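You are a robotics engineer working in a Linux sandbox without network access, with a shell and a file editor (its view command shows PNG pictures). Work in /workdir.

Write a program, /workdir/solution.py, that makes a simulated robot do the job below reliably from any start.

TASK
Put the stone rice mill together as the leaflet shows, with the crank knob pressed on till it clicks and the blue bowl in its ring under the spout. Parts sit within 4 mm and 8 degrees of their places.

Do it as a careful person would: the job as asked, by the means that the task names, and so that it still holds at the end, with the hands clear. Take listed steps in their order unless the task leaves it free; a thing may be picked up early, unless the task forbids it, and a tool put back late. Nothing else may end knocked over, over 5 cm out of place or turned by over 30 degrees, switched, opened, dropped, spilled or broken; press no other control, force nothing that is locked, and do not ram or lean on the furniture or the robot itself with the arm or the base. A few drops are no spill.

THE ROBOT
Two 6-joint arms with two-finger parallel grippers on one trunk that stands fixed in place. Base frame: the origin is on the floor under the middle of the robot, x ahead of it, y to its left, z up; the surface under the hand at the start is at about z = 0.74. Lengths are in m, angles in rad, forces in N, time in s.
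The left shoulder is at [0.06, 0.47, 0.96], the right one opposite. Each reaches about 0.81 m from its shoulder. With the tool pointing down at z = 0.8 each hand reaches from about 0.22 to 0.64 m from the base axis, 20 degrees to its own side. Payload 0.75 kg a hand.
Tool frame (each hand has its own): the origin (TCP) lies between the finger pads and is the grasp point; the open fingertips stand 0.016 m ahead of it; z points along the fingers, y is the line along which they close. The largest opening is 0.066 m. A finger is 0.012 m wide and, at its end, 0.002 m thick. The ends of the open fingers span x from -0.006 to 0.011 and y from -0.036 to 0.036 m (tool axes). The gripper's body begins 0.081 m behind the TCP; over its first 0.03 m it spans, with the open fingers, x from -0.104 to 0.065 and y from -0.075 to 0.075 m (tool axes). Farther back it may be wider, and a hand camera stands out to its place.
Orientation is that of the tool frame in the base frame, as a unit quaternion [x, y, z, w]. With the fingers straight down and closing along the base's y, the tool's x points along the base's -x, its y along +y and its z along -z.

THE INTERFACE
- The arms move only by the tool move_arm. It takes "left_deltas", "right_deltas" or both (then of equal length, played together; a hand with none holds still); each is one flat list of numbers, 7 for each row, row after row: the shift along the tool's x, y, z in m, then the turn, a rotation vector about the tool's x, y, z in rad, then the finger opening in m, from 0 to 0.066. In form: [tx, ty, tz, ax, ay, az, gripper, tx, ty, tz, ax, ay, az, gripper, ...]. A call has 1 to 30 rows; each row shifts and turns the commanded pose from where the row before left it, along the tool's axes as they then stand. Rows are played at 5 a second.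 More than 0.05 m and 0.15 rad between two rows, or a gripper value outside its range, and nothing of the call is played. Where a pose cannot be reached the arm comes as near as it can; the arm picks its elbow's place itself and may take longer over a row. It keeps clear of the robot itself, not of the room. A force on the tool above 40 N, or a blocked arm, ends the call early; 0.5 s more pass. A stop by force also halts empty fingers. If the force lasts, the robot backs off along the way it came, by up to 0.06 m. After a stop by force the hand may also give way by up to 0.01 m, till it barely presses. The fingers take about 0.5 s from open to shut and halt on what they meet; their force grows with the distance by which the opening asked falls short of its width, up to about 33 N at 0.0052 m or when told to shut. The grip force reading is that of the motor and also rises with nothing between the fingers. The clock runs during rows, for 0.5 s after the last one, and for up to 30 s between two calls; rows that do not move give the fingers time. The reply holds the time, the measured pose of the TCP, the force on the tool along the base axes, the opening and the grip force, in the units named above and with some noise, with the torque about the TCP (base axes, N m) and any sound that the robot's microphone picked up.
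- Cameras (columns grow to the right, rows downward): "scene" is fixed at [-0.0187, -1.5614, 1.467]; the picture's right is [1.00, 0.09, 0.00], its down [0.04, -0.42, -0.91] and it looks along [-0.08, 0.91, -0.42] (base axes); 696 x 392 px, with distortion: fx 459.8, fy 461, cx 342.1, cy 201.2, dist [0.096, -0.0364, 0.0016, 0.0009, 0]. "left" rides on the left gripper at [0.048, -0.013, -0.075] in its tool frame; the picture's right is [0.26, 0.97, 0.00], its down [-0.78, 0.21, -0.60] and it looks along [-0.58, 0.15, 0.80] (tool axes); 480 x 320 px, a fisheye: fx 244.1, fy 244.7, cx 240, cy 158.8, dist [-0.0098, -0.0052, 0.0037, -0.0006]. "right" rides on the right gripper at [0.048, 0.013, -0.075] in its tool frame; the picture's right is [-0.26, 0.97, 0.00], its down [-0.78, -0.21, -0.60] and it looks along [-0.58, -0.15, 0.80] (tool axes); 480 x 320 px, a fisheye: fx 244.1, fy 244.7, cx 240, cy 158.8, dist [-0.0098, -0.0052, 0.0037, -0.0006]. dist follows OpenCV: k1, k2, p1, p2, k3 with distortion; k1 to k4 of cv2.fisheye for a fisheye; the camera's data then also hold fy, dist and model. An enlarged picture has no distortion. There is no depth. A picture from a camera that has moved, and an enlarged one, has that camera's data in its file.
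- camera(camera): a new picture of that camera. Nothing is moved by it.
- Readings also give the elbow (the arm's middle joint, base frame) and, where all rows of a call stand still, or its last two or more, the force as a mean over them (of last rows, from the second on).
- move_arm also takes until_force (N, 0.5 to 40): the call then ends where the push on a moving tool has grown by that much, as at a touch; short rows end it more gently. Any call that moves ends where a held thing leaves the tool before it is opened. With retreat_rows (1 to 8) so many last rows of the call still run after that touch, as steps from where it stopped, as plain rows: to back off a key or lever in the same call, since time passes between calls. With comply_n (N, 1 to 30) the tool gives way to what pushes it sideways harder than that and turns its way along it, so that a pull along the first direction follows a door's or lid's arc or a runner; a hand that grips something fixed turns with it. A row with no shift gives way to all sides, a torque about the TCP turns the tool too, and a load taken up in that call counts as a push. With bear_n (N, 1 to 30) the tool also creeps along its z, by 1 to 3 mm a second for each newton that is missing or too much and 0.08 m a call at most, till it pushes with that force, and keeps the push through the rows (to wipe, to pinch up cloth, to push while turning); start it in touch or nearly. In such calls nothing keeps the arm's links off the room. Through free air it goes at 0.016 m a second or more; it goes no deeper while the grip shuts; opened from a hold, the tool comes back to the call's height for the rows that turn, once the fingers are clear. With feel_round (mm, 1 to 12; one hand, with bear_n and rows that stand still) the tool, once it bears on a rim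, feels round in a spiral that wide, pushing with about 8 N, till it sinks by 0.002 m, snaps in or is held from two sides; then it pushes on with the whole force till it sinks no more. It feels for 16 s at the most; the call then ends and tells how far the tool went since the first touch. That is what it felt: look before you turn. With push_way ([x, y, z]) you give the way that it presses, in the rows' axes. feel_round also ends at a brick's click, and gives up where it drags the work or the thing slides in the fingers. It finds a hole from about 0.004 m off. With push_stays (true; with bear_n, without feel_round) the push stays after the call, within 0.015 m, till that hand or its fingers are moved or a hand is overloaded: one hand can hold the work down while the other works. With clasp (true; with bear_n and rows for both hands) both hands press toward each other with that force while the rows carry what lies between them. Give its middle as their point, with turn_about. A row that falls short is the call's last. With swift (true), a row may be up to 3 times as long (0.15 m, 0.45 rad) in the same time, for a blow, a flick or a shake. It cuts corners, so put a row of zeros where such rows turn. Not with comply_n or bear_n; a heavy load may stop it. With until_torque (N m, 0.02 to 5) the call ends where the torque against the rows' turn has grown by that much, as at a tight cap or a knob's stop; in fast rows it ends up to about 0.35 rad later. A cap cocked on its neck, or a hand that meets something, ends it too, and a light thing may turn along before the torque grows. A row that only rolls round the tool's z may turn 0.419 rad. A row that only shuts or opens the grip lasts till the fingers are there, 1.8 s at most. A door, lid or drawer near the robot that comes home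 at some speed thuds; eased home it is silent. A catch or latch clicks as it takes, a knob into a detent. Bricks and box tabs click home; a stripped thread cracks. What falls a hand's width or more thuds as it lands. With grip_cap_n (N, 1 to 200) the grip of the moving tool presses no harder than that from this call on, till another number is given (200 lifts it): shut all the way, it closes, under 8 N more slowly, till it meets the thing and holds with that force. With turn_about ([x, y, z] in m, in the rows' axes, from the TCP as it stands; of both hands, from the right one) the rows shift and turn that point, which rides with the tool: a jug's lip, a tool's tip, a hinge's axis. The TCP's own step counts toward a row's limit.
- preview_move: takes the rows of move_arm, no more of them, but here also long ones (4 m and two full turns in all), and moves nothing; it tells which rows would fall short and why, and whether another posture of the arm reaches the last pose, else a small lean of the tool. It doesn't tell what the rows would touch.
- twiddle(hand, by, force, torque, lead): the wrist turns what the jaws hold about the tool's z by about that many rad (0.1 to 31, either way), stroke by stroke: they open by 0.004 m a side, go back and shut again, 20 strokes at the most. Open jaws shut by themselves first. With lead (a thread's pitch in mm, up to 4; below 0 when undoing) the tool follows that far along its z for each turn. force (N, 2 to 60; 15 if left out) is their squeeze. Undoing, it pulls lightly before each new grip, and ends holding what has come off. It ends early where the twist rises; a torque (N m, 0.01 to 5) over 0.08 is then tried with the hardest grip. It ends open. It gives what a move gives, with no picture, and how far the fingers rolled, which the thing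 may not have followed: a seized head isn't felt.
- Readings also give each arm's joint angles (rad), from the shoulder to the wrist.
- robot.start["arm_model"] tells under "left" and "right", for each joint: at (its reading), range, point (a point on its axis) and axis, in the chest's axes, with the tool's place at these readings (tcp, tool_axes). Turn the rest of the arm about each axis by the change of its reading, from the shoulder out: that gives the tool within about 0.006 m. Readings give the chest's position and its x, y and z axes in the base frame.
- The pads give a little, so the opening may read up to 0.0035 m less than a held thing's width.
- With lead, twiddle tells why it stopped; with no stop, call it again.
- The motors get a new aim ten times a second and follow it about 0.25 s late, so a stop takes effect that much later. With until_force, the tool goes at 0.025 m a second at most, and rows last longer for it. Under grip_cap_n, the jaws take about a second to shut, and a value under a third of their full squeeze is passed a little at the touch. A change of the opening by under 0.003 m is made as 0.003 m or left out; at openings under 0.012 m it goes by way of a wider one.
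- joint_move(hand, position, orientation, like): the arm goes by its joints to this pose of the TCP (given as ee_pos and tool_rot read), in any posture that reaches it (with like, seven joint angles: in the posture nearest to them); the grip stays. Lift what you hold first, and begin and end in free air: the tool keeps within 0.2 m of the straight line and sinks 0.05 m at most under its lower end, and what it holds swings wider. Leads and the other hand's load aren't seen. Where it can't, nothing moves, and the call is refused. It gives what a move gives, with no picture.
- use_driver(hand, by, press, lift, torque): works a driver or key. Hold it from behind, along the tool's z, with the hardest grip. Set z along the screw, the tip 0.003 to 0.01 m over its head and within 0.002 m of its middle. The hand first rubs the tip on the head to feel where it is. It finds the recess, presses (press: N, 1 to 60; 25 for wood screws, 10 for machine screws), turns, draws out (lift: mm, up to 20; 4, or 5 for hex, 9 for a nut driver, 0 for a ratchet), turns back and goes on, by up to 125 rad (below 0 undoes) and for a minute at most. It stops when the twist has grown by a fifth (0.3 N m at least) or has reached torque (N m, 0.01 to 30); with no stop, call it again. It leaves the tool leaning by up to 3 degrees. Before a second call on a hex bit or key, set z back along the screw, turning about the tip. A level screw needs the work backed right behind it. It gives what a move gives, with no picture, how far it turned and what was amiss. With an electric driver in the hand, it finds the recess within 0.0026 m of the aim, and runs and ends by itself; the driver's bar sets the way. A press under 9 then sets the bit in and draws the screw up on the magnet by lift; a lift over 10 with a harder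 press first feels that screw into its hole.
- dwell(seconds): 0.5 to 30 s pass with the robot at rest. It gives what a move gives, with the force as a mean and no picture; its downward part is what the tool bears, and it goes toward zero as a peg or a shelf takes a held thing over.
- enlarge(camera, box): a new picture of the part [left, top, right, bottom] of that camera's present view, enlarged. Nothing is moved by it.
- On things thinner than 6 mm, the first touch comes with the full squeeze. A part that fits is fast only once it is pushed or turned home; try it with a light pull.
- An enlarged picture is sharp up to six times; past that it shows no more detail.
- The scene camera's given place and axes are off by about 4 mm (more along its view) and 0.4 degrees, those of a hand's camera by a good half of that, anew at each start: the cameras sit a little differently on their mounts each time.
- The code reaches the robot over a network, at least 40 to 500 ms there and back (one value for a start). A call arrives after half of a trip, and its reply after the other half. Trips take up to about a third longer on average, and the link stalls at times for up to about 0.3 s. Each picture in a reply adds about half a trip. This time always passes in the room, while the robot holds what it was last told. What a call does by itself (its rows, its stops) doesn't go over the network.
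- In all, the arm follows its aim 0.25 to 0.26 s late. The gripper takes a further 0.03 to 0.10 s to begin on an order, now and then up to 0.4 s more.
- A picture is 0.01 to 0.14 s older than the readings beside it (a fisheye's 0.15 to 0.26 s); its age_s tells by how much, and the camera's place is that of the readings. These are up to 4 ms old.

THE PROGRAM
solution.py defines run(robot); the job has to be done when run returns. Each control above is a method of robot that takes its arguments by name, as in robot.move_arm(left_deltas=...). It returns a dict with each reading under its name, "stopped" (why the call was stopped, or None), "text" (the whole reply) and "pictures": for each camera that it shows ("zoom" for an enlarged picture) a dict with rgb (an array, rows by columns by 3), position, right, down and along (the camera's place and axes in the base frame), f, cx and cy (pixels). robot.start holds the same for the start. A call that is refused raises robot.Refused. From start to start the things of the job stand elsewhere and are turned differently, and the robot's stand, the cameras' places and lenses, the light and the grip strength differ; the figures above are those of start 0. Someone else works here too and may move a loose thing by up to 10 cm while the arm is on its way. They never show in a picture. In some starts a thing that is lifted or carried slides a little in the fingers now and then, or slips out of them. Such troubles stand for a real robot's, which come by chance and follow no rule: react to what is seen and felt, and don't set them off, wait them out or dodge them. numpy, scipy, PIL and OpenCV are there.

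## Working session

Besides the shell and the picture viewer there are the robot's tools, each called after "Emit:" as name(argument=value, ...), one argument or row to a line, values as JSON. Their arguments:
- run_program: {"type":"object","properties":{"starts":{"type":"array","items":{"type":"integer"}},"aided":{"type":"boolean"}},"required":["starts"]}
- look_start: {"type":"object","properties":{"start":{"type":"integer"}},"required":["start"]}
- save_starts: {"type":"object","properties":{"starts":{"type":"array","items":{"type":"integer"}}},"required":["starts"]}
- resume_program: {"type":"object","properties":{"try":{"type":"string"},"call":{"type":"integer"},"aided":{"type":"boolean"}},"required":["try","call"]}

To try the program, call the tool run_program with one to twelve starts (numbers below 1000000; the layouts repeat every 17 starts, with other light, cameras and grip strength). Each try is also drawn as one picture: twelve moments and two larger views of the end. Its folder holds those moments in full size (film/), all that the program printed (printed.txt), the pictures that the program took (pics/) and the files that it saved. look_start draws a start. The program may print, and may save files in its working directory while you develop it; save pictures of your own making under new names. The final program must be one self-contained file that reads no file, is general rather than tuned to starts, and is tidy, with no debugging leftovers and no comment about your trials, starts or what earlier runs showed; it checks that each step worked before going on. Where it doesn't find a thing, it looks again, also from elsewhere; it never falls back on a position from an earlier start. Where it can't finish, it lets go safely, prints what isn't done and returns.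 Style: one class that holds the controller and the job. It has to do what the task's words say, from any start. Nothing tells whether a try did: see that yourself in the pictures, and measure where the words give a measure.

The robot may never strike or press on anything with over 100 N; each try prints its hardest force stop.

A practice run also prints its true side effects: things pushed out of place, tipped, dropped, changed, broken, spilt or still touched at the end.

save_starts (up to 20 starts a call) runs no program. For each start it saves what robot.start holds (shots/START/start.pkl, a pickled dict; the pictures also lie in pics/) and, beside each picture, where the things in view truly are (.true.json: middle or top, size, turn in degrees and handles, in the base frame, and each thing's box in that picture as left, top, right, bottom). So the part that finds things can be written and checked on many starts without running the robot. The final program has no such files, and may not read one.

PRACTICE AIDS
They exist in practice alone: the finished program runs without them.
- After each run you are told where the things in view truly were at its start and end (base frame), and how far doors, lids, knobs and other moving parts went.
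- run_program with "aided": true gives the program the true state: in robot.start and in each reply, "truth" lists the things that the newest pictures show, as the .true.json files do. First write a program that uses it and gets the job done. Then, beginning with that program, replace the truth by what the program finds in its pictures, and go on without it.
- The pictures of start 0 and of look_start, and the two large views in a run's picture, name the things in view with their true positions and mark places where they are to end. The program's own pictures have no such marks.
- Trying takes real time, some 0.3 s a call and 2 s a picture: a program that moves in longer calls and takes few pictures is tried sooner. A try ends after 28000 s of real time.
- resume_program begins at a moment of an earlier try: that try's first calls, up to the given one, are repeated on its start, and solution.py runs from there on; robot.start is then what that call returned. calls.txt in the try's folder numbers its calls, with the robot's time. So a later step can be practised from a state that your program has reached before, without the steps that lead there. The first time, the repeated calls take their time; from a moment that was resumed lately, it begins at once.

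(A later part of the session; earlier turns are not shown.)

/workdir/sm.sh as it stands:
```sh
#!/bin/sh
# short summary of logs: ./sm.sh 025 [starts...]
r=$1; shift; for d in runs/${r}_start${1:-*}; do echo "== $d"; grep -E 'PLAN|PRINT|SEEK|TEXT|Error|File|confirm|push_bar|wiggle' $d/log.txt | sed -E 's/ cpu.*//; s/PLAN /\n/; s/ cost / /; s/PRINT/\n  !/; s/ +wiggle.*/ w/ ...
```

Emit:
run_program(
  starts=[0,3,9,15],
)

```text
start 0: the program ran to its end; ended at 1867 s after 1246 calls; force stops 0; side effects: none; picture: runs/029_start0/film.png
truly, at the start (base frame, m): mill base middle [0.482, -0.097, 0.808], turned -89.0 degrees; pivot peg middle [0.476, -0.524, 0.748], turned -7.0 degrees; bronze bush middle [0.401, -0.327, 0.761], turned -45.0 degrees; top stone middle [0.43, 0.173, 0.782], turned 87.0 degrees; crank pin middle [0.274, -0.318, 0.797], turned 160.0 degrees; crank grip middle [0.323, 0.091, 0.779], turned -126.0 degrees; rice hopper middle [0.516, -0.376, 0.785], turned 49.0 degrees; small blue bowl middle [0.304, -0.102, 0.773], turned -178.0 degrees; crank knob middle [0.311, 0.319, 0.762], turned 133.0 degrees; mill board middle [0.441, -0.071, 0.753], turned -89.0 degrees
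truly, at the end (base frame, m): mill base middle [0.482, -0.097, 0.808], turned -89.0 degrees; pivot peg middle [0.481, -0.04, 0.864], turned 148.0 degrees; bronze bush middle [0.482, -0.04, 0.873], turned -103.0 degrees; top stone middle [0.483, -0.022, 0.894], turned 91.0 degrees; crank pin middle [0.482, 0.043, 0.949], turned 88.0 degrees; crank grip middle [0.482, 0.043, 0.956], turned 121.0 degrees; rice hopper middle [0.444, -0.04, 0.921], turned 63.0 degrees; small blue bowl middle [0.304, -0.102, 0.773], turned -178.0 degrees; crank knob middle [0.482, 0.043, 0.996], turned -127.0 degrees; mill board middle [0.441, -0.071, 0.753], turned -89.0 degrees

start 3: the program ran to its end; ended at 1380 s after 965 calls; force stops 0; side effects: none; picture: runs/029_start3/film.png
truly, at the start (base frame, m): mill base middle [0.534, -0.09, 0.808], turned -92.0 degrees; pivot peg middle [0.491, -0.275, 0.775], turned -26.0 degrees; bronze bush middle [0.401, -0.402, 0.761], turned -110.0 degrees; top stone middle [0.499, 0.164, 0.782], turned -11.0 degrees; crank pin middle [0.429, -0.295, 0.797], turned -77.0 degrees; crank grip middle [0.351, 0.154, 0.779], turned 26.0 degrees; rice hopper middle [0.578, -0.344, 0.785], turned -124.0 degrees; small blue bowl middle [0.342, -0.172, 0.773], turned -121.0 degrees; crank knob middle [0.332, 0.227, 0.762], turned -29.0 degrees; mill board middle [0.495, -0.061, 0.753], turned -92.0 degrees
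truly, at the end (base frame, m): mill base middle [0.535, -0.089, 0.808], turned -92.0 degrees; bronze bush middle [0.538, -0.032, 0.873], turned 45.0 degrees; top stone middle [0.54, -0.014, 0.894], turned 88.0 degrees; crank pin middle [0.543, 0.052, 0.949], turned -35.0 degrees; crank grip middle [0.542, 0.052, 0.956], turned 132.0 degrees; rice hopper middle [0.5, -0.03, 0.921], turned -89.0 degrees; small blue bowl middle [0.343, -0.172, 0.773], turned -121.0 degrees; crank knob middle [0.543, 0.052, 0.996], turned -146.0 degrees

start 9: the program ran to its end; ended at 986 s after 722 calls; force stops 0; side effects: none; picture: runs/029_start9/film.png
truly, at the start (base frame, m): mill base middle [0.559, 0.139, 0.808], turned -3.0 degrees; pivot peg middle [0.39, -0.274, 0.748], turned -1.0 degrees; bronze bush middle [0.399, -0.123, 0.761], turned 27.0 degrees; top stone middle [0.543, 0.427, 0.782], turned 165.0 degrees; crank pin middle [0.586, -0.233, 0.797], turned -7.0 degrees; crank grip middle [0.398, 0.361, 0.779], turned 179.0 degrees; rice hopper middle [0.633, -0.141, 0.785], turned -35.0 degrees; small blue bowl middle [0.315, -0.118, 0.773], turned 2.0 degrees; crank knob middle [0.316, 0.256, 0.762], turned -169.0 degrees; mill board middle [0.484, 0.181, 0.753], turned -89.0 degrees
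truly, at the end (base frame, m): mill base middle [0.56, 0.138, 0.808], turned -3.0 degrees; pivot peg middle [0.502, 0.141, 0.863], turned 42.0 degrees; bronze bush middle [0.502, 0.141, 0.873], turned 126.0 degrees; top stone middle [0.485, 0.142, 0.894], turned 178.0 degrees; crank grip middle [0.419, 0.144, 0.956], turned 133.0 degrees; rice hopper middle [0.502, 0.102, 0.921], turned 32.0 degrees; small blue bowl middle [0.673, 0.136, 0.785], turned 44.0 degrees; crank knob middle [0.419, 0.145, 0.996], turned 178.0 degrees; purple puto pack middle [0.496, -0.535, 0.762], turned 3.0 degrees; mill board middle [0.484, 0.181, 0.753], turned -89.0 degrees

start 15: the program ran to its end; ended at 982 s after 842 calls; force stops 0; side effects: none; picture: runs/029_start15/film.png
truly, at the start (base frame, m): mill base middle [0.496, 0.222, 0.808], turned -89.0 degrees; pivot peg middle [0.294, -0.199, 0.748], turned -179.0 degrees; bronze bush middle [0.354, -0.058, 0.761], turned 178.0 degrees; top stone middle [0.538, 0.52, 0.782], turned -128.0 degrees; crank pin middle [0.295, 0.072, 0.797], turned 132.0 degrees; crank grip middle [0.391, 0.505, 0.779], turned 57.0 degrees; rice hopper middle [0.578, 0.006, 0.785], turned 31.0 degrees; small blue bowl middle [0.325, 0.195, 0.773], turned 67.0 degrees; crank knob middle [0.236, 0.298, 0.75], turned -32.0 degrees; mill board middle [0.456, 0.248, 0.753], turned -89.0 degrees
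truly, at the end (base frame, m): mill base middle [0.496, 0.222, 0.808], turned -89.0 degrees; pivot peg middle [0.494, 0.279, 0.863], turned 13.0 degrees; bronze bush middle [0.494, 0.279, 0.873], turned -107.0 degrees; top stone middle [0.494, 0.297, 0.894], turned 90.0 degrees; crank pin middle [0.494, 0.363, 0.949], turned -179.0 degrees; crank grip middle [0.493, 0.363, 0.956], turned 43.0 degrees; rice hopper middle [0.456, 0.279, 0.921], turned 45.0 degrees; small blue bowl middle [0.501, 0.108, 0.785], turned 75.0 degrees; crank knob middle [0.494, 0.363, 0.996], turned -75.0 degrees; purple puto pack middle [0.446, -0.485, 0.762], turned 3.0 degrees; mill board middle [0.456, 0.248, 0.753], turned -89.0 degrees
```

```bash
cd /workdir; ./sm.sh 029 | cut -c1-200 | awk '{k=$0; c[k]++; if (c[k]<4 || k ~ /^==/) print}' | head -90
```

```text
== runs/029_start0
peg right 5.7 35^ seat t=81 w w w w ok#10 0.91/58 0.70 [ 1.6 -2.2 -0.8]
bush right 2.8 15 seat t=176 w w w ok#20 0.89/49 0.90 [ 1.9 -1.7 -1.2]
stone left 3.2 30 seat t=257 w w ok#29 0.80/120 0.77 [ 1.2 1. -0.4] push c239 -34.0
pin right 3.0 40 seat t=395 w w w w ok#43 0.88/100 0.78 [-2.2 1.2 -1.2]
grip left 2.1 30 seat t=488 w w ok#52 0.89/71 0.79 [ 2.5 1.7 -1.7]
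knob left 3.2 25 seat t=577 SEEK knob [0.31 0.32 0.76]
knob left 3.1 25 seat t=597 w heard: snap ok#65 0.87/91 0.58 [ 1.3 1.2 -3.9]
hopper right 1.9 15 seat t=675 w w w
 ! Trouble: the hopper is not rightly in the fingers.
hopper right 3.0 37^ seat t=837 SEEK hopper [ 0.23 -0.26 0.79]
hopper right 4.8 43 seat t=941 SEEK hopper [ 0.22 -0.08 0.78]
hopper right 2.8 37^ seat t=1055 SEEK hopper [ 0.22 -0.29 0.78]
hopper right 2.8 39^ seat t=1150
hopper right 2.8 36^ seat t=1159
hopper right 2.7 38^ seat t=1168 SEEK hopper [ 0.23 -0.42 0.78]
hopper left 3.0 36^ seat t=1270
 ! Trouble: the hopper is not rightly in the fingers.
hopper right 2.8 37^ seat t=1369 SEEK hopper [ 0.22 -0.25 0.78]
hopper right 3.0 38^ seat t=1463 SEEK hopper [ 0.23 -0.26 0.79]
hopper right 2.7 34^ seat t=1558 SEEK hopper [ 0.22 -0.23 0.78]
hopper right 3.9 32 seat t=1585 SEEK hopper [ 0.22 -0.03 0.79]
hopper left 3.1 38^ seat t=1702 SEEK hopper [0.21 0.09 0.79]
hopper right 4.8 24 seat t=1737 SEEK hopper [ 0.22 -0.07 0.78]
hopper right 2.8 37^ seat t=1846 SEEK hopper [ 0.22 -0.29 0.78]
 ! Trouble: the hopper does not get to its seat. raise RuntimeError(f'the {part.name} does not get to its seat')
RuntimeError: the hopper does not get to its seat File "solution.py", line 1902, in run File "solution.py", line 1765, in run File "solution.py", line 1747, in persist File "solution.py", line 1880, i
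== runs/029_start15
peg right 7.8 35^ [0.36 0.06 0.75] t=74
peg left 1.8 0 seat t=134 ok#18 0.89/55 0.67 [ 1.7 2.5 -1.3]
bush left 2.5 15 seat t=202 ok#28 0.85/74 0.85 [-0.2 -0.5 0.1]
stone left 3.3 25 seat t=263 ok#37 0.84/118 0.77 [0.9 0.9 0.2] push c288 44.7 push c321 -1.3 push c350 1.4 push c380 1.4
pin left 1.2 0 seat t=503 ok#62 0.90/96 0.77 [-0. 0.3 -2.2]
grip left 1.2 0 seat t=571 ok#69 0.87/113 0.77 [-0.8 0.1 -3.9]
knob left 14.2 10^ [0.33 0.08 0.77] t=641
knob right 12.1 50 [ 0.34 -0.13 0.77] t=696 SEEK knob [0.33 0.09 0.76]
knob right 12.2 50 [ 0.34 -0.13 0.77] t=720
knob left 4.5 45 seat t=774 heard: snap ok#87 0.90/63 0.78 [-0.7 -2.9 -2.1]
hopper left 3.2 35 seat t=846 ok#94 0.87/170 0.76 [0.1 0.5 2. ]
bowl left 1.4 12 seat t=912 ok#100 0.83/145 0.81 [ 2.2 0.7 -0.4]
 ! The mill is put together.
== runs/029_start3
peg right 2.9 30 seat t=83 w w w w ok#9 0.88/42 0.67 [ 2.1 -3.2 -1.5]
bush right 3.4 30 seat t=179 w w w w ok#19 0.87/32 0.86 [ 2.2 -2.1 -1.5]
stone left 5.3 10 [0.36 0.03 0.75] t=274
stone right 3.3 30 seat t=363 w w w ok#34 0.90/94 0.79 [ 0.1 -1.4 -0.4] push c294 -50.0 push c329 -50.0 push c368 -32.3 push c399 1.8 push c429 1.9 push c462 1.9
pin right 3.3 0 [ 0.36 -0.04 0.75] t=742
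pin left 2.1 30 seat t=806 w w w
 ! Trying again: the pin did not go in. w w w
 ! Trying again: the pin did not go in. w w w
 ! Trying again: the pin did not go in. w ok#87 0.88/108 0.79 [-1.5 -1.2 -1. ]
grip left 2.8 40 seat t=996 w w w w w ok#96 0.91/59 0.81 [ 1.5 2.6 -1. ]
knob left 3.7 35 seat t=1106 w w w heard: snap ok#104 0.89/95 0.92 [ 2.4 2. -2.1]
hopper right 2.4 25 seat t=1196 w w w w w
 ! Trouble: the hopper is not rightly in the fingers.
hopper right 4.4 41^ seat t=1366
 ! Trouble: there is no way to carry the hopper. raise RuntimeError(f'there is no way to carry the {part.name}')
RuntimeError: there is no way to carry the hopper File "solution.py", line 1902, in run File "solution.py", line 1765, in run File "solution.py", line 1747, in persist File "solution.py", line 1880, i
== runs/029_start9
peg right 6.6 35^ seat t=82 SEEK peg [ 0.4 -0.27 0.75]
peg right 6.3 35^ seat t=103 w ok#18 0.83/42 0.66 [-2.6 1.5 1. ]
bush right 4.5 5 [0.35 0. 0.75] t=183
bush left 2.1 5 seat t=240 w w w ok#36 0.90/48 0.84 [ 2.2 2.5 -1.5]
stone left 1.6 5 seat t=324 ok#46 0.82/106 0.84 [ 1.3 1.9 -0.6]
pin right 2.5 10 [0.35 0. 0.75] t=417
pin left 1.2 0 seat t=480 ok#61 0.90/108 0.76 [-0.6 -2. -1.1]
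grip left 1.2 5 seat t=556 ok#69 0.90/109 0.83 [ 0.2 -0.3 -1. ]
knob left 2.0 0 seat t=638 w w w w heard: snap ok#76 0.89/116 0.91 [-1.9 0.1 -2.8]
hopper right 4.5 35 [0.34 0.14 0.75] t=731 SEEK hopper [0.34 0.13 0.79]
hopper left 3.3 33^ seat t=787 w ok#89 0.90/172 0.87 [ 2.1 -0.2 2.2]
bowl left 4.3 37 seat t=886 w ok#95 0.87/194 0.81 [ 1.8 4.3 -0.9]
 ! The mill is put together.
```

View /workdir/runs/029_start15/film.png

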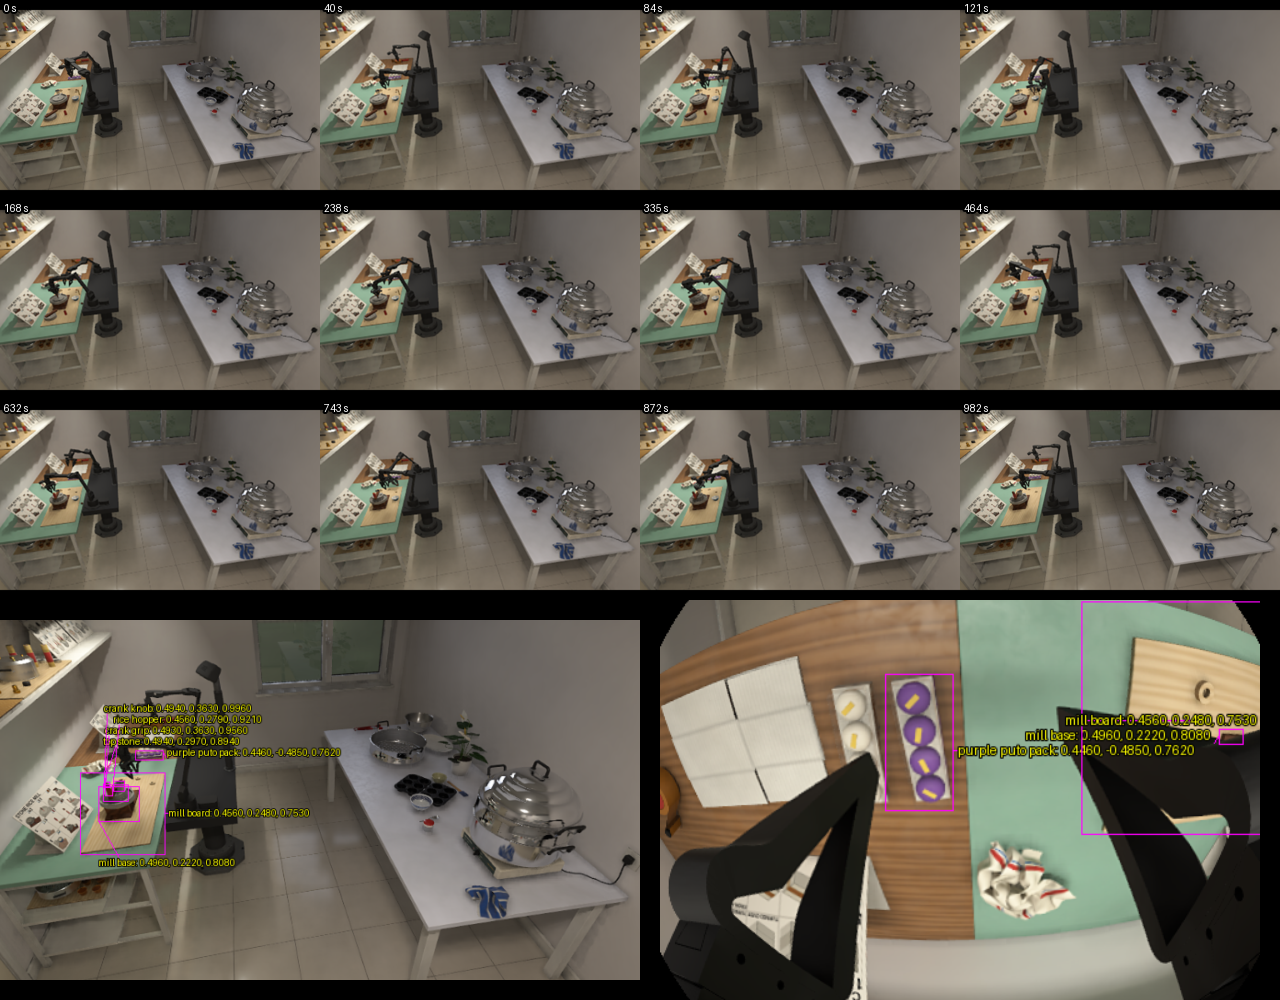

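```bash
cd /workdir; ls -l --time-style=full-iso runs/029_start*/log.txt | cut -c30-; echo; grep -v '^    ' runs/029_start0/log.txt | sed -n '/PLAN hopper/,/Trouble/p' | head -24| sed 's/cpu.*//' | cut -c1-170; for s in 9 15; do echo == $s;  sed -n '/PLAN bowl/,$p' runs/029_start$s/log.txt | sed -n '/ insert/,/confirm/p' | grep -v '^    press' | sed 's/cpu.*//' | cut -c1-150; done
```

```text
4 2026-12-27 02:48:06.858122747 +0000 runs/029_start0/log.txt
5 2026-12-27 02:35:24.991899835 +0000 runs/029_start15/log.txt
4 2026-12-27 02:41:18.507476650 +0000 runs/029_start3/log.txt
3 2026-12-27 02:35:29.423575469 +0000 runs/029_start9/log.txt

PLAN hopper right cost 1.9 15 seat t=675 
  refresh#69 hopper 1.00 [ 518.3 -371.9  785.7] t0 y19 
  approached c500 [ 1.8  0.2 -0.1]
  fingers 501 0.0 -> 54.3  33N
 insert 502 15 [ 0.87  0.67  0.97 -0.09  1.25  0.34]
  carried c503 [0.6 0.9 5. ] [ 0.87  0.69  0.78 -0.08  1.45  0.33]
  watch 2 0.31
  load#70 c507 hopper 0.82 slid [-0.7  0.1 -0.6] [-0.  -0.2  0. ] tilt 0.9 | tgt 0.80/346 [ 1.6  0.4 -0.2] rel [-2.4 -1.9 31.2] 
  approached c511 [0.2 0.  0.5]
  load#71 c514 hopper 0.82 slid [ 0.2 -0.3  0.1] [ 0.2  0.1 -0. ] tilt 0.8 | tgt 0.75/345 [ 1.7 -0.4 -0.6] rel [-0.6 -0.2 13.5] 
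  approached c518 [0.1 0.1 0. ]
  pressed c527 to 2.9
  wiggle 2.0
  pressed c531 to 2.8
  wiggle 3.0
  pressed c534 to 2.6
  wiggle 4.0
  pressed c541 to -4.0
  RAISE check_grip the hopper is not rightly in the fingers
PRINT Trouble: the hopper is not rightly in the fingers.
PLAN hopper right cost 3.0 37^ seat t=837 
  SEEK hopper [ 0.23 -0.26  0.79]
  scan 604 right [ 0.23 -0.26  0.79]
  scan 609 left [ 0.23 -0.26  0.79]
== 9
 insert 670 37 [-0.35  1.12  0.68 -0.41  0.8   0.35]
  carried c672 [ 8.4 -3.3  7.9] [-0.23  0.9   1.   -0.5   0.8   0.53]
  watch 2 0.31
  load#92 c676 bowl 0.88 slid [-0.7 -0.1  0.2] [ 2.2 -3.7 -1.2] tilt 3.4 | tgt 0.81/516 [-0.9 -0.7  0.5] rel [-14.8  75.7  27.7] 
    s677 err [ 3.1  2.2 -9.7] [ 1.6  1.3 -1.2] aim [ 8.9  2.  12.5] F [-19.  -1.   2.]
    s678 err [-1.3 -1.5 -7.3] [ 0.6  1.1 -2.2] aim [ 7.  -0.1 12.6] F [-22.  -1.   1.]
    s679 err [-0.8  0.4 -5.4] [ 0.2  0.6 -2.4] aim [ 6.7  0.8 13. ] F [-20.  -1.   0.]
    s680 err [-0.7  0.4 -5.4] [ 0.2  0.5 -2.3] aim [ 6.2  1.  11.5] F [-15.  -1.   1.]
    s681 err [-0.4 -0.6 -2.7] [-0.1 -0.1 -3. ] aim [ 6.3  0.4 12.6] F [-20.  -1.   2.]
    s682 err [ 0.3 -0.1 -0.8] [-0.2 -0.  -2.6] aim [ 6.5  0.7 12.8] F [-20.  -3.   2.]
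    s683 err [ 0.2  0.3 -1. ] [-0.2  0.  -2.3] aim [ 6.4  1.2 11.1] F [-11.  -0.   3.]
    s684 err [-0.5  0.6  0.3] [-0.1  0.1 -2.3] aim [ 5.9  1.7 10.9] F [-9. -1.  3.]
  approached c684 [-0.3  0.8  0.3]
    s685 err [ 33.6 -55.3   3.4] [ 0.2 -0.1 -1.4] aim [ 7.2  0.7 14.4] F [-22.  -4.   1.]
    s686 err [ 28.4 -47.6   1. ] [ 0.3 -0.  -0.1] aim [ 6.2  0.6 14.6] F [-23.  -5.   1.]
    s687 err [ 25.3 -39.2  -0. ] [-0.3 -0.1  0.2] aim [ 7.3  1.4 14.2] F [-23.  -3.   2.]
    s688 err [ 19.1 -32.2  -0.7] [0.  0.2 0.1] aim [ 6.5  1.1 13.6] F [-26.  -4.   2.]
    s689 err [ 15.  -24.1  -0.5] [ 0.2 -0.1 -0.4] aim [ 6.7  1.2 13.5] F [-26.  -3.   1.]
    s690 err [ 10.3 -16.6  -0.2] [ 0.1 -0.1 -0.3] aim [ 6.5  1.  13.5] F [-27.  -3.   2.]
    s691 err [  6.9 -10.6  -0.5] [-0.  -0.2  0. ] aim [ 6.3  0.8 13.1] F [-27.  -3.  -0.]
    s692 err [ 5.  -8.7  0.7] [-0.  -0.1 -0.1] aim [ 6.6 -0.4 14. ] F [-28.  -3.   1.]
    s693 err [ 2.7 -6.6  0.4] [-0.2  0.  -0.2] aim [ 5.6 -0.4 14.1] F [-29.  -2.   1.]
    s694 err [ 2.7 -5.2 -0.4] [-0.   0.1  0.2] aim [ 5.5 -0.7 13.5] F [-6. -0.  1.]
    s695 err [ 2.6 -3.5 -0.2] [0.1 0.1 0.3] aim [ 5.9 -0.5 13.5] F [-14.  -1.   2.]
    s696 err [ 2.1 -1.5  0.7] [-0.1  0.1 -0. ] aim [ 6.4  0.5 14.2] F [-13.  -1.   2.]
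    s697 err [ 0.3 -0.8  0.7] [-0.1  0.1 -0.2] aim [ 5.8  0.3 14.6] F [-27.  -3.   1.]
    s698 err [-0.4  0.6 -0.4] [-0.1  0.2 -0.3] aim [ 5.9  0.4 14. ] F [-27.  -1.   0.]
  approached c698 [-0.1  0.8 -0.4]
  load#93 c701 bowl 0.75 slid [ 0.2  1.  -0.3] [-0.5 -0.4  0.3] tilt 0.9 | tgt 0.78/557 [-0.1  0.7  0.5] rel [ 0.  -1.7 14.5] 
    s702 err [  0.1   3.2 -10.2] [-0.1 -0.1 -0.4] aim [ 5.3  3.3 13.9] F [-16.  -0.   2.]
    s703 err [ -1.2   2.5 -10.2] [-0.2  0.2 -0.2] aim [ 4.2  5.  11.2] F [6. 0. 3.]
    s704 err [ 2.  -0.4  0.6] [-0.  -0.3 -0.3] aim [ 6.3  3.8 19.4] F [15.  1. -0.]
  approached c704 [ 1.6 -1.2  0.6]
    s705 err [ 3.2 -0.4  0.4] [ 0.2 -0.6 -0.5] aim [ 7.5  3.7 20.8] F [ 9.  1. -2.]
    s706 err [ 1.4 -0.5 -3.5] [ 0.2 -0.1 -0.3] aim [ 6.1  3.6 15. ] F [-27.  -2.   1.]
  pressed c706 to 3.5
  wiggle 2.0
    s708 err [ 0.8 -2.3  0.6] [ 0.3 -0.1 -0.7] aim [ 5.8  1.7 17.1] F [11.  1. -0.]
  pressed c708 to -0.6
  load#94 c711 bowl 0.80 slid [-0.3  0.6 -0.6] [-0.  0.  0.] tilt 0.4 | tgt 0.79/477 [-0.1  1.   0.5] rel [ 0.5  2.7 -4.1] 
  fingers 713 27.0 -> 27.4  0N
  confirm#95 bowl 0.87/194 0.81 [ 1.8  4.3 -0.9]
== 15
 insert 792 12 [-0.84  0.85  1.1   0.22  1.16  0.1 ]
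  carried c793 [ 0.7 -2.  -2.1] [-0.86  0.88  0.9   0.21  1.34  0.12]
  watch 2 0.37
  load#97 c797 bowl 0.82 slid [ 0.2 -1.9 -0.2] [ 0.9  0.  -0. ] tilt 1.6 | tgt 0.81/398 [-0.   0.9 -0.3] rel [ -2.5 -23.9  35.3] 
    s798 err [  0.3  -0.  -12.8] [ 0.6 -0.5 -0.9] aim [ 1.6 -1.6  4.6] F [ 4. -0.  3.]
    s799 err [ 0.6 -2.3 -9.1] [ 0.1 -0.3 -1.4] aim [ 1.9 -3.8  4.5] F [-7.  1.  1.]
    s800 err [ 1.6  0.  -4.4] [ 0.1 -0.3 -1.2] aim [ 3.3 -3.2  7.1] F [7. 0. 2.]
    s801 err [ 1.   1.  -1.2] [-0.2 -0.  -0.8] aim [ 4.  -2.1  9. ] F [ 8. -0.  2.]
    s802 err [ 0.7  0.9 -0.1] [-0.1  0.1 -0.8] aim [ 4.3 -1.5  8.6] F [ 8. -1.  2.]
  approached c802 [ 1.1  0.2 -0.1]
    s803 err [-7.3 15.5 13.1] [-0.1 -1.3  0.1] aim [ 7.2  2.4 21.5] F [22. -2. -4.]
    s804 err [-4.4  6.9  5.1] [ 0.  -0.4 -0. ] aim [ 8.6  0.6 22.5] F [22. -2. -5.]
    s805 err [-4.7  4.8  1.9] [-0.  -0.3  0.2] aim [ 7.9  0.4 22.9] F [18. -3. -7.]
    s806 err [-4.6  3.4 -0.9] [-0.1 -0.   0. ] aim [ 6.9  0.2 21.4] F [22. -2. -6.]
    s807 err [-3.3  2.1 -0.6] [-0.  -0.2 -0.1] aim [ 6.5 -0.5 21. ] F [23. -3. -5.]
    s808 err [-0.7  2.   1.4] [-0.  -0.2  0. ] aim [ 7.6  0.  22.5] F [23. -2. -5.]
    s809 err [0.1 1.2 0.9] [-0.  -0.2  0.1] aim [ 7.7  0.8 23. ] F [22. -2. -5.]
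    s810 err [ 0.3 -2.   0.8] [-0.  -0.  -0.2] aim [ 7.2 -0.8 23.5] F [17. -2. -6.]
  approached c810 [-1.1 -1.7  0.8]
  load#98 c813 bowl 0.81 slid [-0.1 -0.1 -0.1] [-0. -0. -0.] tilt 0.1 | tgt 0.78/332 [-0.1  1.   0.2] rel [ 0.8  1.8 12.8] 
    s814 err [ -1.2  -1.8 -14.1] [-0.1  0.5 -0.1] aim [ 6.3 -2.1 18.6] F [15. -1. -3.]
    s815 err [ -0.4  -0.2 -10. ] [0.3 0.4 0.3] aim [ 6.6 -2.  17.9] F [16. -1. -2.]
    s816 err [ -0.5  -0.9 -10.4] [0.1 0.5 0.3] aim [ 6.2 -2.8 15.1] F [-7.  2. -3.]
    s817 err [ -0.8  -0.8 -10.5] [0.2 0.5 0.5] aim [ 5.7 -3.4 12.2] F [-11.   1.   0.]
    s818 err [ -1.6  -0.3 -11.5] [-0.2  0.3  1.2] aim [ 4.7 -3.4  8.7] F [-11.   1.   1.]
    s819 err [-2.7  1.  -9.9] [0.1 0.6 1.4] aim [ 3.2 -2.4  7. ] F [5. 0. 2.]
    s820 err [-0.9  0.6 -7.7] [-0.1  0.2  1.2] aim [ 3.1 -2.1  6.7] F [-7.  1.  1.]
    s821 err [-0.9  0.5 -7.5] [-0.1  0.2  1.2] aim [ 2.8 -1.7  5.5] F [2. 0. 3.]
    s822 err [-0.   0.8 -6. ] [-0.   0.2  0.8] aim [ 2.9 -1.1  5.5] F [-1.  1.  2.]
    s823 err [ 0.2  0.5 -5.5] [-0.   0.2  0.9] aim [ 3.1 -0.8  4.5] F [2. 0. 3.]
    s824 err [ 2.2  0.5 -1.9] [-0.  -0.4  1.1] aim [ 4.9 -0.4  6.5] F [-6. -0.  2.]
    s825 err [2.2 0.7 0.5] [-0.  -0.4  1.1] aim [6.2 0.1 7.4] F [-16.   1.   2.]
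  approached c825 [ 2.  -1.   0.5]
    s826 err [-0.6  1.1 -1. ] [0.1 0.  1.4] aim [4.  0.4 7.4] F [ 4. -1.  2.]
    s827 err [-0.8  1.5 -0.2] [0.2 0.2 1.2] aim [3.8 0.7 6.1] F [ 7. -2.  4.]
    s828 err [-1.   1.4 -0.2] [0.2 0.3 1.2] aim [3.7 0.7 4.2] F [ 5. -1.  5.]
    s829 err [-1.9  1.1 -0.3] [0.1 0.5 1.3] aim [3.  0.4 2.1] F [ 3. -1.  7.]
  pressed c829 to 0.3
  load#99 c832 bowl 0.81 slid [ 0.5 -0.2 -0.7] [-0.5  0.7  0. ] tilt 0.5 | tgt 0.79/243 [ 0.3  1.4 -0.6] rel [-0.5 -2.1 -2.7] 
  fingers 834 27.0 -> 27.0  0N
  confirm#100 bowl 0.83/145 0.81 [ 2.2  0.7 -0.4]
```

```bash
cd /workdir; grep -v '^    ' runs/029_start3/log.txt | sed -n '/PLAN pin left/,/confirm/p' | grep -E 'load|appro|pressed' | sed 's/cpu.*//' | cut -c1-150; grep -E 'stone#|push_bar|poke|watch' runs/029_start3/log.txt | sed -n '/stone#/,$p' | head -42 | awk '{printf "%s; ", $0} /push_bar/{print ""}' | sed 's/  */ /g; s/match //g'; echo;  grep -E 'stone#|push_bar|poke' runs/029_start15/log.txt | awk '{printf "%s; ", $0} /push_bar/{print ""}' | sed 's/  */ /g; s/match //g'; echo; sed -n '/push_bar c429/,/push_bar c462/p' runs/029_start3/log.txt | sed -n '/approached/,$p' | cut -c1-120
```

```text
  approached c579 [ 0.1 -0.6 -0.6]
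  load#72 c586 pin 0.79 slid [-0.2 -0.4  2.3] [-0.1  0.3  0. ] tilt 1.4 | tgt 0.84/286 [2.9 1.4 0. ] rel [-3.3 -1.  29.4] 
  approached c588 [ 0.7 -0.4  2.8]
  load#73 c591 pin 0.77 slid [-0.1  0.1 -0.2] [ 0.  -0.1 -0. ] tilt 1.4 | tgt 0.85/311 [3.  1.8 0.3] rel [-0.5  0.2 11.4] 
  approached c595 [-1.  -0.8  1.8]
  pressed c598 to 16.1
  pressed c601 to 15.8
  pressed c603 to 15.7
  pressed c605 to 15.7
  load#74 c608 pin 0.85 slid [ 0.3 -0.4 -0.1] [ 0.   0.9 -0. ] tilt 0.2 | tgt 0.82/289 [ 3.2  1.4 -0.1] rel [ 0.2 -0.8 -3.9] 
  load#75 c609 pin 0.86 slid [ 0.6 -0.  -1.3] [ 0.1  0.6 -0.1] tilt 0.8 
  load#76 c615 pin 0.78 slid [-0.5  0.4  1.1] [-0.2 -0.7  0.1] tilt 2.0 | tgt 0.84/305 [3.2 1.4 0.3] rel [-2.2  1.4 13.2] 
  approached c615 [ 2.1 -1.4  1. ]
  load#77 c618 pin 0.78 slid [-0.1  0.  -0. ] [ 0.  -0.1 -0. ] tilt 1.9 | tgt 0.83/305 [3.2 1.4 0.4] rel [-2.3  1.4 13.7] 
  approached c624 [-0.3 -1.1 -0.3]
  pressed c628 to 15.7
  pressed c630 to 16.6
  pressed c632 to 15.4
  pressed c634 to 17.7
  load#78 c637 pin 0.82 slid [-2.2 -0.1  1.5] [ 0.4 -3.7 -0.2] tilt 5.1 | tgt 0.83/312 [3.6 1.6 0.1] rel [ 3.3 -0.9 -1.8] 
  load#79 c638 pin 0.85 slid [ 0.4 -0.6 -1.1] [ 0.2  0.7 -0.1] tilt 4.4 
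  load#80 c644 pin 0.77 slid [-0.4  0.4  1.1] [-0.1 -0.3  0.1] tilt 0.6 | tgt 0.84/301 [2.9 1.1 0.1] rel [-3.9 -0.4 29.8] 
  approached c649 [-0.8 -0.4  4.9]
  load#81 c652 pin 0.78 slid [ 0.  -0.  -0.2] [-0. -0.  0.] tilt 0.5 | tgt 0.84/304 [3.1 1.5 0.3] rel [0.5 0.1 9.2] 
  approached c655 [ 0.9 -0.5  4. ]
  pressed c657 to 15.6
  pressed c659 to 15.9
  pressed c661 to 16.8
  pressed c663 to 17.6
  load#82 c666 pin 0.82 slid [-0.  -0.2  0. ] [ 0.3 -0.1 -0.2] tilt 0.7 | tgt 0.82/298 [3.2 1.6 0.3] rel [ 2.8  0.4 -1.9] 
  load#83 c667 pin 0.83 slid [ 0.  -0.2 -0.4] [-0.1  0.1  0. ] tilt 0.6 
  load#84 c673 pin 0.77 slid [-0.5  0.3  0.6] [-0.2 -0.6  0.1] tilt 0.4 | tgt 0.84/299 [ 3.1  1.2 -0.2] rel [-4.2  0.4 31.8] 
  approached c678 [-0.2  0.2 -0.3]
  load#85 c681 pin 0.77 slid [0.1 0.1 0.1] [-0.1 -0.   0. ] tilt 0.2 | tgt 0.85/304 [3.1 1.5 0.1] rel [ 0.  -0.3 13.6] 
  approached c684 [-0.5  0.4  1.3]
  pressed c689 to 6.9
  pressed c695 to -0.3
  load#86 c698 pin 0.84 slid [ 0.7 -0.1 -0.1] [ 0.2  0.7 -0.1] tilt 1.0 | tgt 0.80/260 [ 3.4  1.7 -0.1] rel [ -0.5  -0.  -19.5] 
 stone#35 c294 left -135.2 0.81; push_bar c294 -50.0; 
 poke right [86. 27. 30.] [-0.25 -0.07 -0.97]; watch 2 0.24; stone#36 c318 left -93.1 0.77; stone#37 c321 left -85.0 0.79; stone#38 c322 left -84.8 0.80; stone#39 c329 left -84.0 0.81; push_bar c329 -50.0; 
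 poke right [86. 19. 30.] [ 0.11 -0.41 -0.91]; watch 2 0.25; stone#40 c355 left -40.3 0.78; stone#41 c360 left -32.7 0.80; stone#42 c361 left -32.7 0.79; stone#43 c368 left -32.3 0.85; push_bar c368 -32.3; 
 poke left [86. 25. 30.] [-0.3 -0.17 -0.94]; watch 2 0.24; stone#44 c388 left -7.6 0.81; stone#45 c391 left 1.5 0.82; stone#46 c392 left 1.6 0.82; stone#47 c399 left 1.8 0.83; push_bar c399 1.8; 
 poke right [-38. 20. 46.] [ 0.24 -0.24 -0.94]; watch 2 0.24; stone#48 c414 left 2.4 0.79; stone#49 c417 left 2.4 0.80; stone#50 c422 left 2.4 0.79; stone#51 c429 left 1.9 0.84; push_bar c429 1.9; 
 poke right [-38. 20. 46.] [ 0.24 -0.24 -0.94]; watch 2 0.24; stone#52 c448 left 2.3 0.80; stone#53 c452 left 2.4 0.78; stone#54 c455 left 2.4 0.78; stone#55 c462 left 1.9 0.84; push_bar c462 1.9; 
 poke right [-38. 20. 46.] [ 0.24 -0.24 -0.94]; watch 2 0.24; stone#56 c476 left 2.4 0.79; stone#57 c483 left 2.1 0.80; stone#58 c505 left 1.2 0.80; 
 stone#38 c288 left 44.7 0.88; push_bar c288 44.7; 
 poke left [ 86. -30. 30.] [ 0. 0. -1.]; stone#39 c307 left 9.5 0.76; stone#40 c313 left -0.6 0.75; stone#41 c314 left -0.8 0.74; stone#42 c321 left -1.3 0.88; push_bar c321 -1.3; 
 poke left [86. 29. 30.] [-0. 0. -1.]; stone#43 c341 left 1.3 0.75; stone#44 c342 left 1.3 0.76; stone#45 c343 left 1.3 0.75; stone#46 c350 left 1.4 0.86; push_bar c350 1.4; 
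 poke left [ 86. -30. 30.] [ 0. -0. -1.]; stone#47 c367 left 1.5 0.77; stone#48 c370 left 1.5 0.77; stone#49 c373 left 1.5 0.78; stone#50 c380 left 1.4 0.86; push_bar c380 1.4; 
 poke left [ 86. -30. 30.] [-0. -0. -1.]; stone#51 c396 left 1.5 0.78; stone#52 c400 left 1.5 0.78; stone#53 c404 left 1.3 0.78; stone#54 c411 left 1.2 0.87; stone#88 c716 left 1.2 0.86; 
  approached c439 [ 0.4 -0.8  0.2]
    s440 err [0.6 3.8 0.5] [0.  0.1 0.1] aim [ 3.   0.5 13.3] F [-9.  1. -1.]
    s441 err [0.4 1.7 0. ] [ 0.  -0.   1.6] aim [ 3.5 -0.4 13.4] F [-11.   0.  -2.]
    s442 err [-0.8  2.1 -0.1] [0.1 0.2 0.9] aim [ 2.8 -0.2 13.4] F [6. 1. 2.]
    s443 err [0.8 1.  0.5] [ 0.1 -0.4  1.1] aim [ 3.8  0.2 13.9] F [-13.   0.  -2.]
    s444 err [-0.3 -0.4 -0.3] [0.2 0.  0.5] aim [ 3.4 -0.8 13.7] F [-0.  0.  2.]
    s445 err [-0.4 -0.1  0. ] [-0.   0.   0.2] aim [ 3.2 -1.4 13.7] F [-4.  1. -1.]
    s446 err [-0.4  0.5 -0.1] [-0.   0.   0.3] aim [ 3.1 -1.5 13.6] F [-12.   1.  -2.]
    s447 err [-0.8  0.5 -0.3] [-0.3  0.2 -0.2] aim [ 2.4 -1.5 13.3] F [-1.  1.  0.]
  stone#52 c448 left 2.3 match 0.80
    s449 err [-0.7  0.8  0.1] [-0.1  0.1  0.2] aim [ 2.1 -1.6 13.4] F [-9.  1. -2.]
    s450 err [-0.4  0.4 -0. ] [0.1 0.2 0.7] aim [ 2.  -1.7 13.4] F [-6.  0. -1.]
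    s451 err [1.3 0.9 0.2] [ 0.2 -0.3  0.4] aim [ 3.5 -1.3 13.6] F [-12.   1.  -2.]
  stone#53 c452 left 2.4 match 0.78
    s453 err [ 0.8  1.7 -0.4] [ 0.2 -0.3  0.3] aim [ 4.1 -0.7 13.3] F [-16.  -0.  -1.]
    s454 err [-0.6  1.3 -0.5] [0.  0.2 0.6] aim [ 3.4 -0.1 12.8] F [1. 1. 2.]
  stone#54 c455 left 2.4 match 0.78
  pushed
  fingers 461 66.0 -> 65.4  0N
  stone#55 c462 left 1.9 match 0.84
 push_bar c462 1.9
```

```bash
cd /workdir; export OMP_NUM_THREADS=1; grep -E 'identify.*hopper' runs/029_start0/log.txt | awk '$3>0.3' | head -30 | cut -c1-90 | tr '\n' ';'
```

```text
    identify#79 hopper 0.39 [ 229.  -262.9  785.7] t77 y2 cpu 1.3;    identify#83 hopper 0.31 [206.5 341.1 785. ] t73 y2 cpu 2.3;    identify#85 hopper 0.34 [196.8 456.5 783.1] t76 y1 cpu 2.3;    identify#86 hopper 0.34 [ 183.7 -568.   784. ] t73 y2 cpu 1.8;    identify#91 hopper 0.36 [ 180.9 -383.1  785.1] t74 y3 cpu 3.3;    identify#92 hopper 0.37 [218.5 -83.5 784. ] t72 y13 cpu 2.2;    identify#94 hopper 0.32 [198.4 124.7 784.4] t76 y180 cpu 1.1;    identify#96 hopper 0.31 [221.1 -16.  783.5] t77 y6 cpu 1.3;    identify#98 hopper 0.32 [ 208.7 -573.9  784.5] t75 y174 cpu 0.8;    identify#100 hopper 0.35 [ 228.3 -254.8  786.8] t77 y4 cpu 1.0;    identify#102 hopper 0.31 [ 229.1 -114.5  782.8] t76 y7 cpu 1.2;    identify#105 hopper 0.35 [195.4 458.6 785.8] t76 y3 cpu 1.8;    identify#106 hopper 0.36 [ 183.6 -603.4  783.9] t72 y2 cpu 1.4;    identify#108 hopper 0.35 [ 222.2 -409.3  785.7] t70 y1 cpu 1.8;    identify#111 hopper 0.31 [167.2  85.4 783.6] t74 y-15 cpu 3.0;    identify#112 hopper 0.42 [ 221.2 -287.9  784.9] t73 y5 cpu 1.5;    identify#113 hopper 0.32 [218.3 -65.2 779.6] t74 y-2 cpu 1.9;    identify#114 hopper 0.35 [ 157.2 -400.8  784.7] t74 y12 cpu 1.2;    identify#115 hopper 0.34 [ 157.5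 -277.8  784.1] t73 y12 cpu 2.3;    identify#116 hopper 0.43 [215.8  73.3 786. ] t75 y1 cpu 1.7;    identify#118 hopper 0.43 [198.3 125.5 784. ] t76 y180 cpu 1.0;    identify#126 hopper 0.34 [206.1 333.8 783.4] t75 y1 cpu 1.3;    identify#127 hopper 0.36 [196.3 458.5 782.1] t77 y0 cpu 1.2;    identify#129 hopper 0.48 [ 222.3 -288.6  784.2] t72 y-3 cpu 0.5;    identify#130 hopper 0.35 [ 184.1 -517.7  784. ] t72 y1 cpu 1.2;    identify#136 hopper 0.41 [ 180.9 -486.4  783.8] t74 y5 cpu 2.3;    identify#145 hopper 0.31 [ 189.2 -356.8  784.7] t74 y-3 cpu 1.3;    identify#148 hopper 0.32 [206.8 338.9 784.5] t73 y1 cpu 1.2;    identify#151 hopper 0.35 [ 183.9 -518.4  785.3] t72 y1 cpu 1.4;    identify#156 hopper 0.46 [ 189.9 -455.3  786.9] t76 y-1 cpu 1.4;
```

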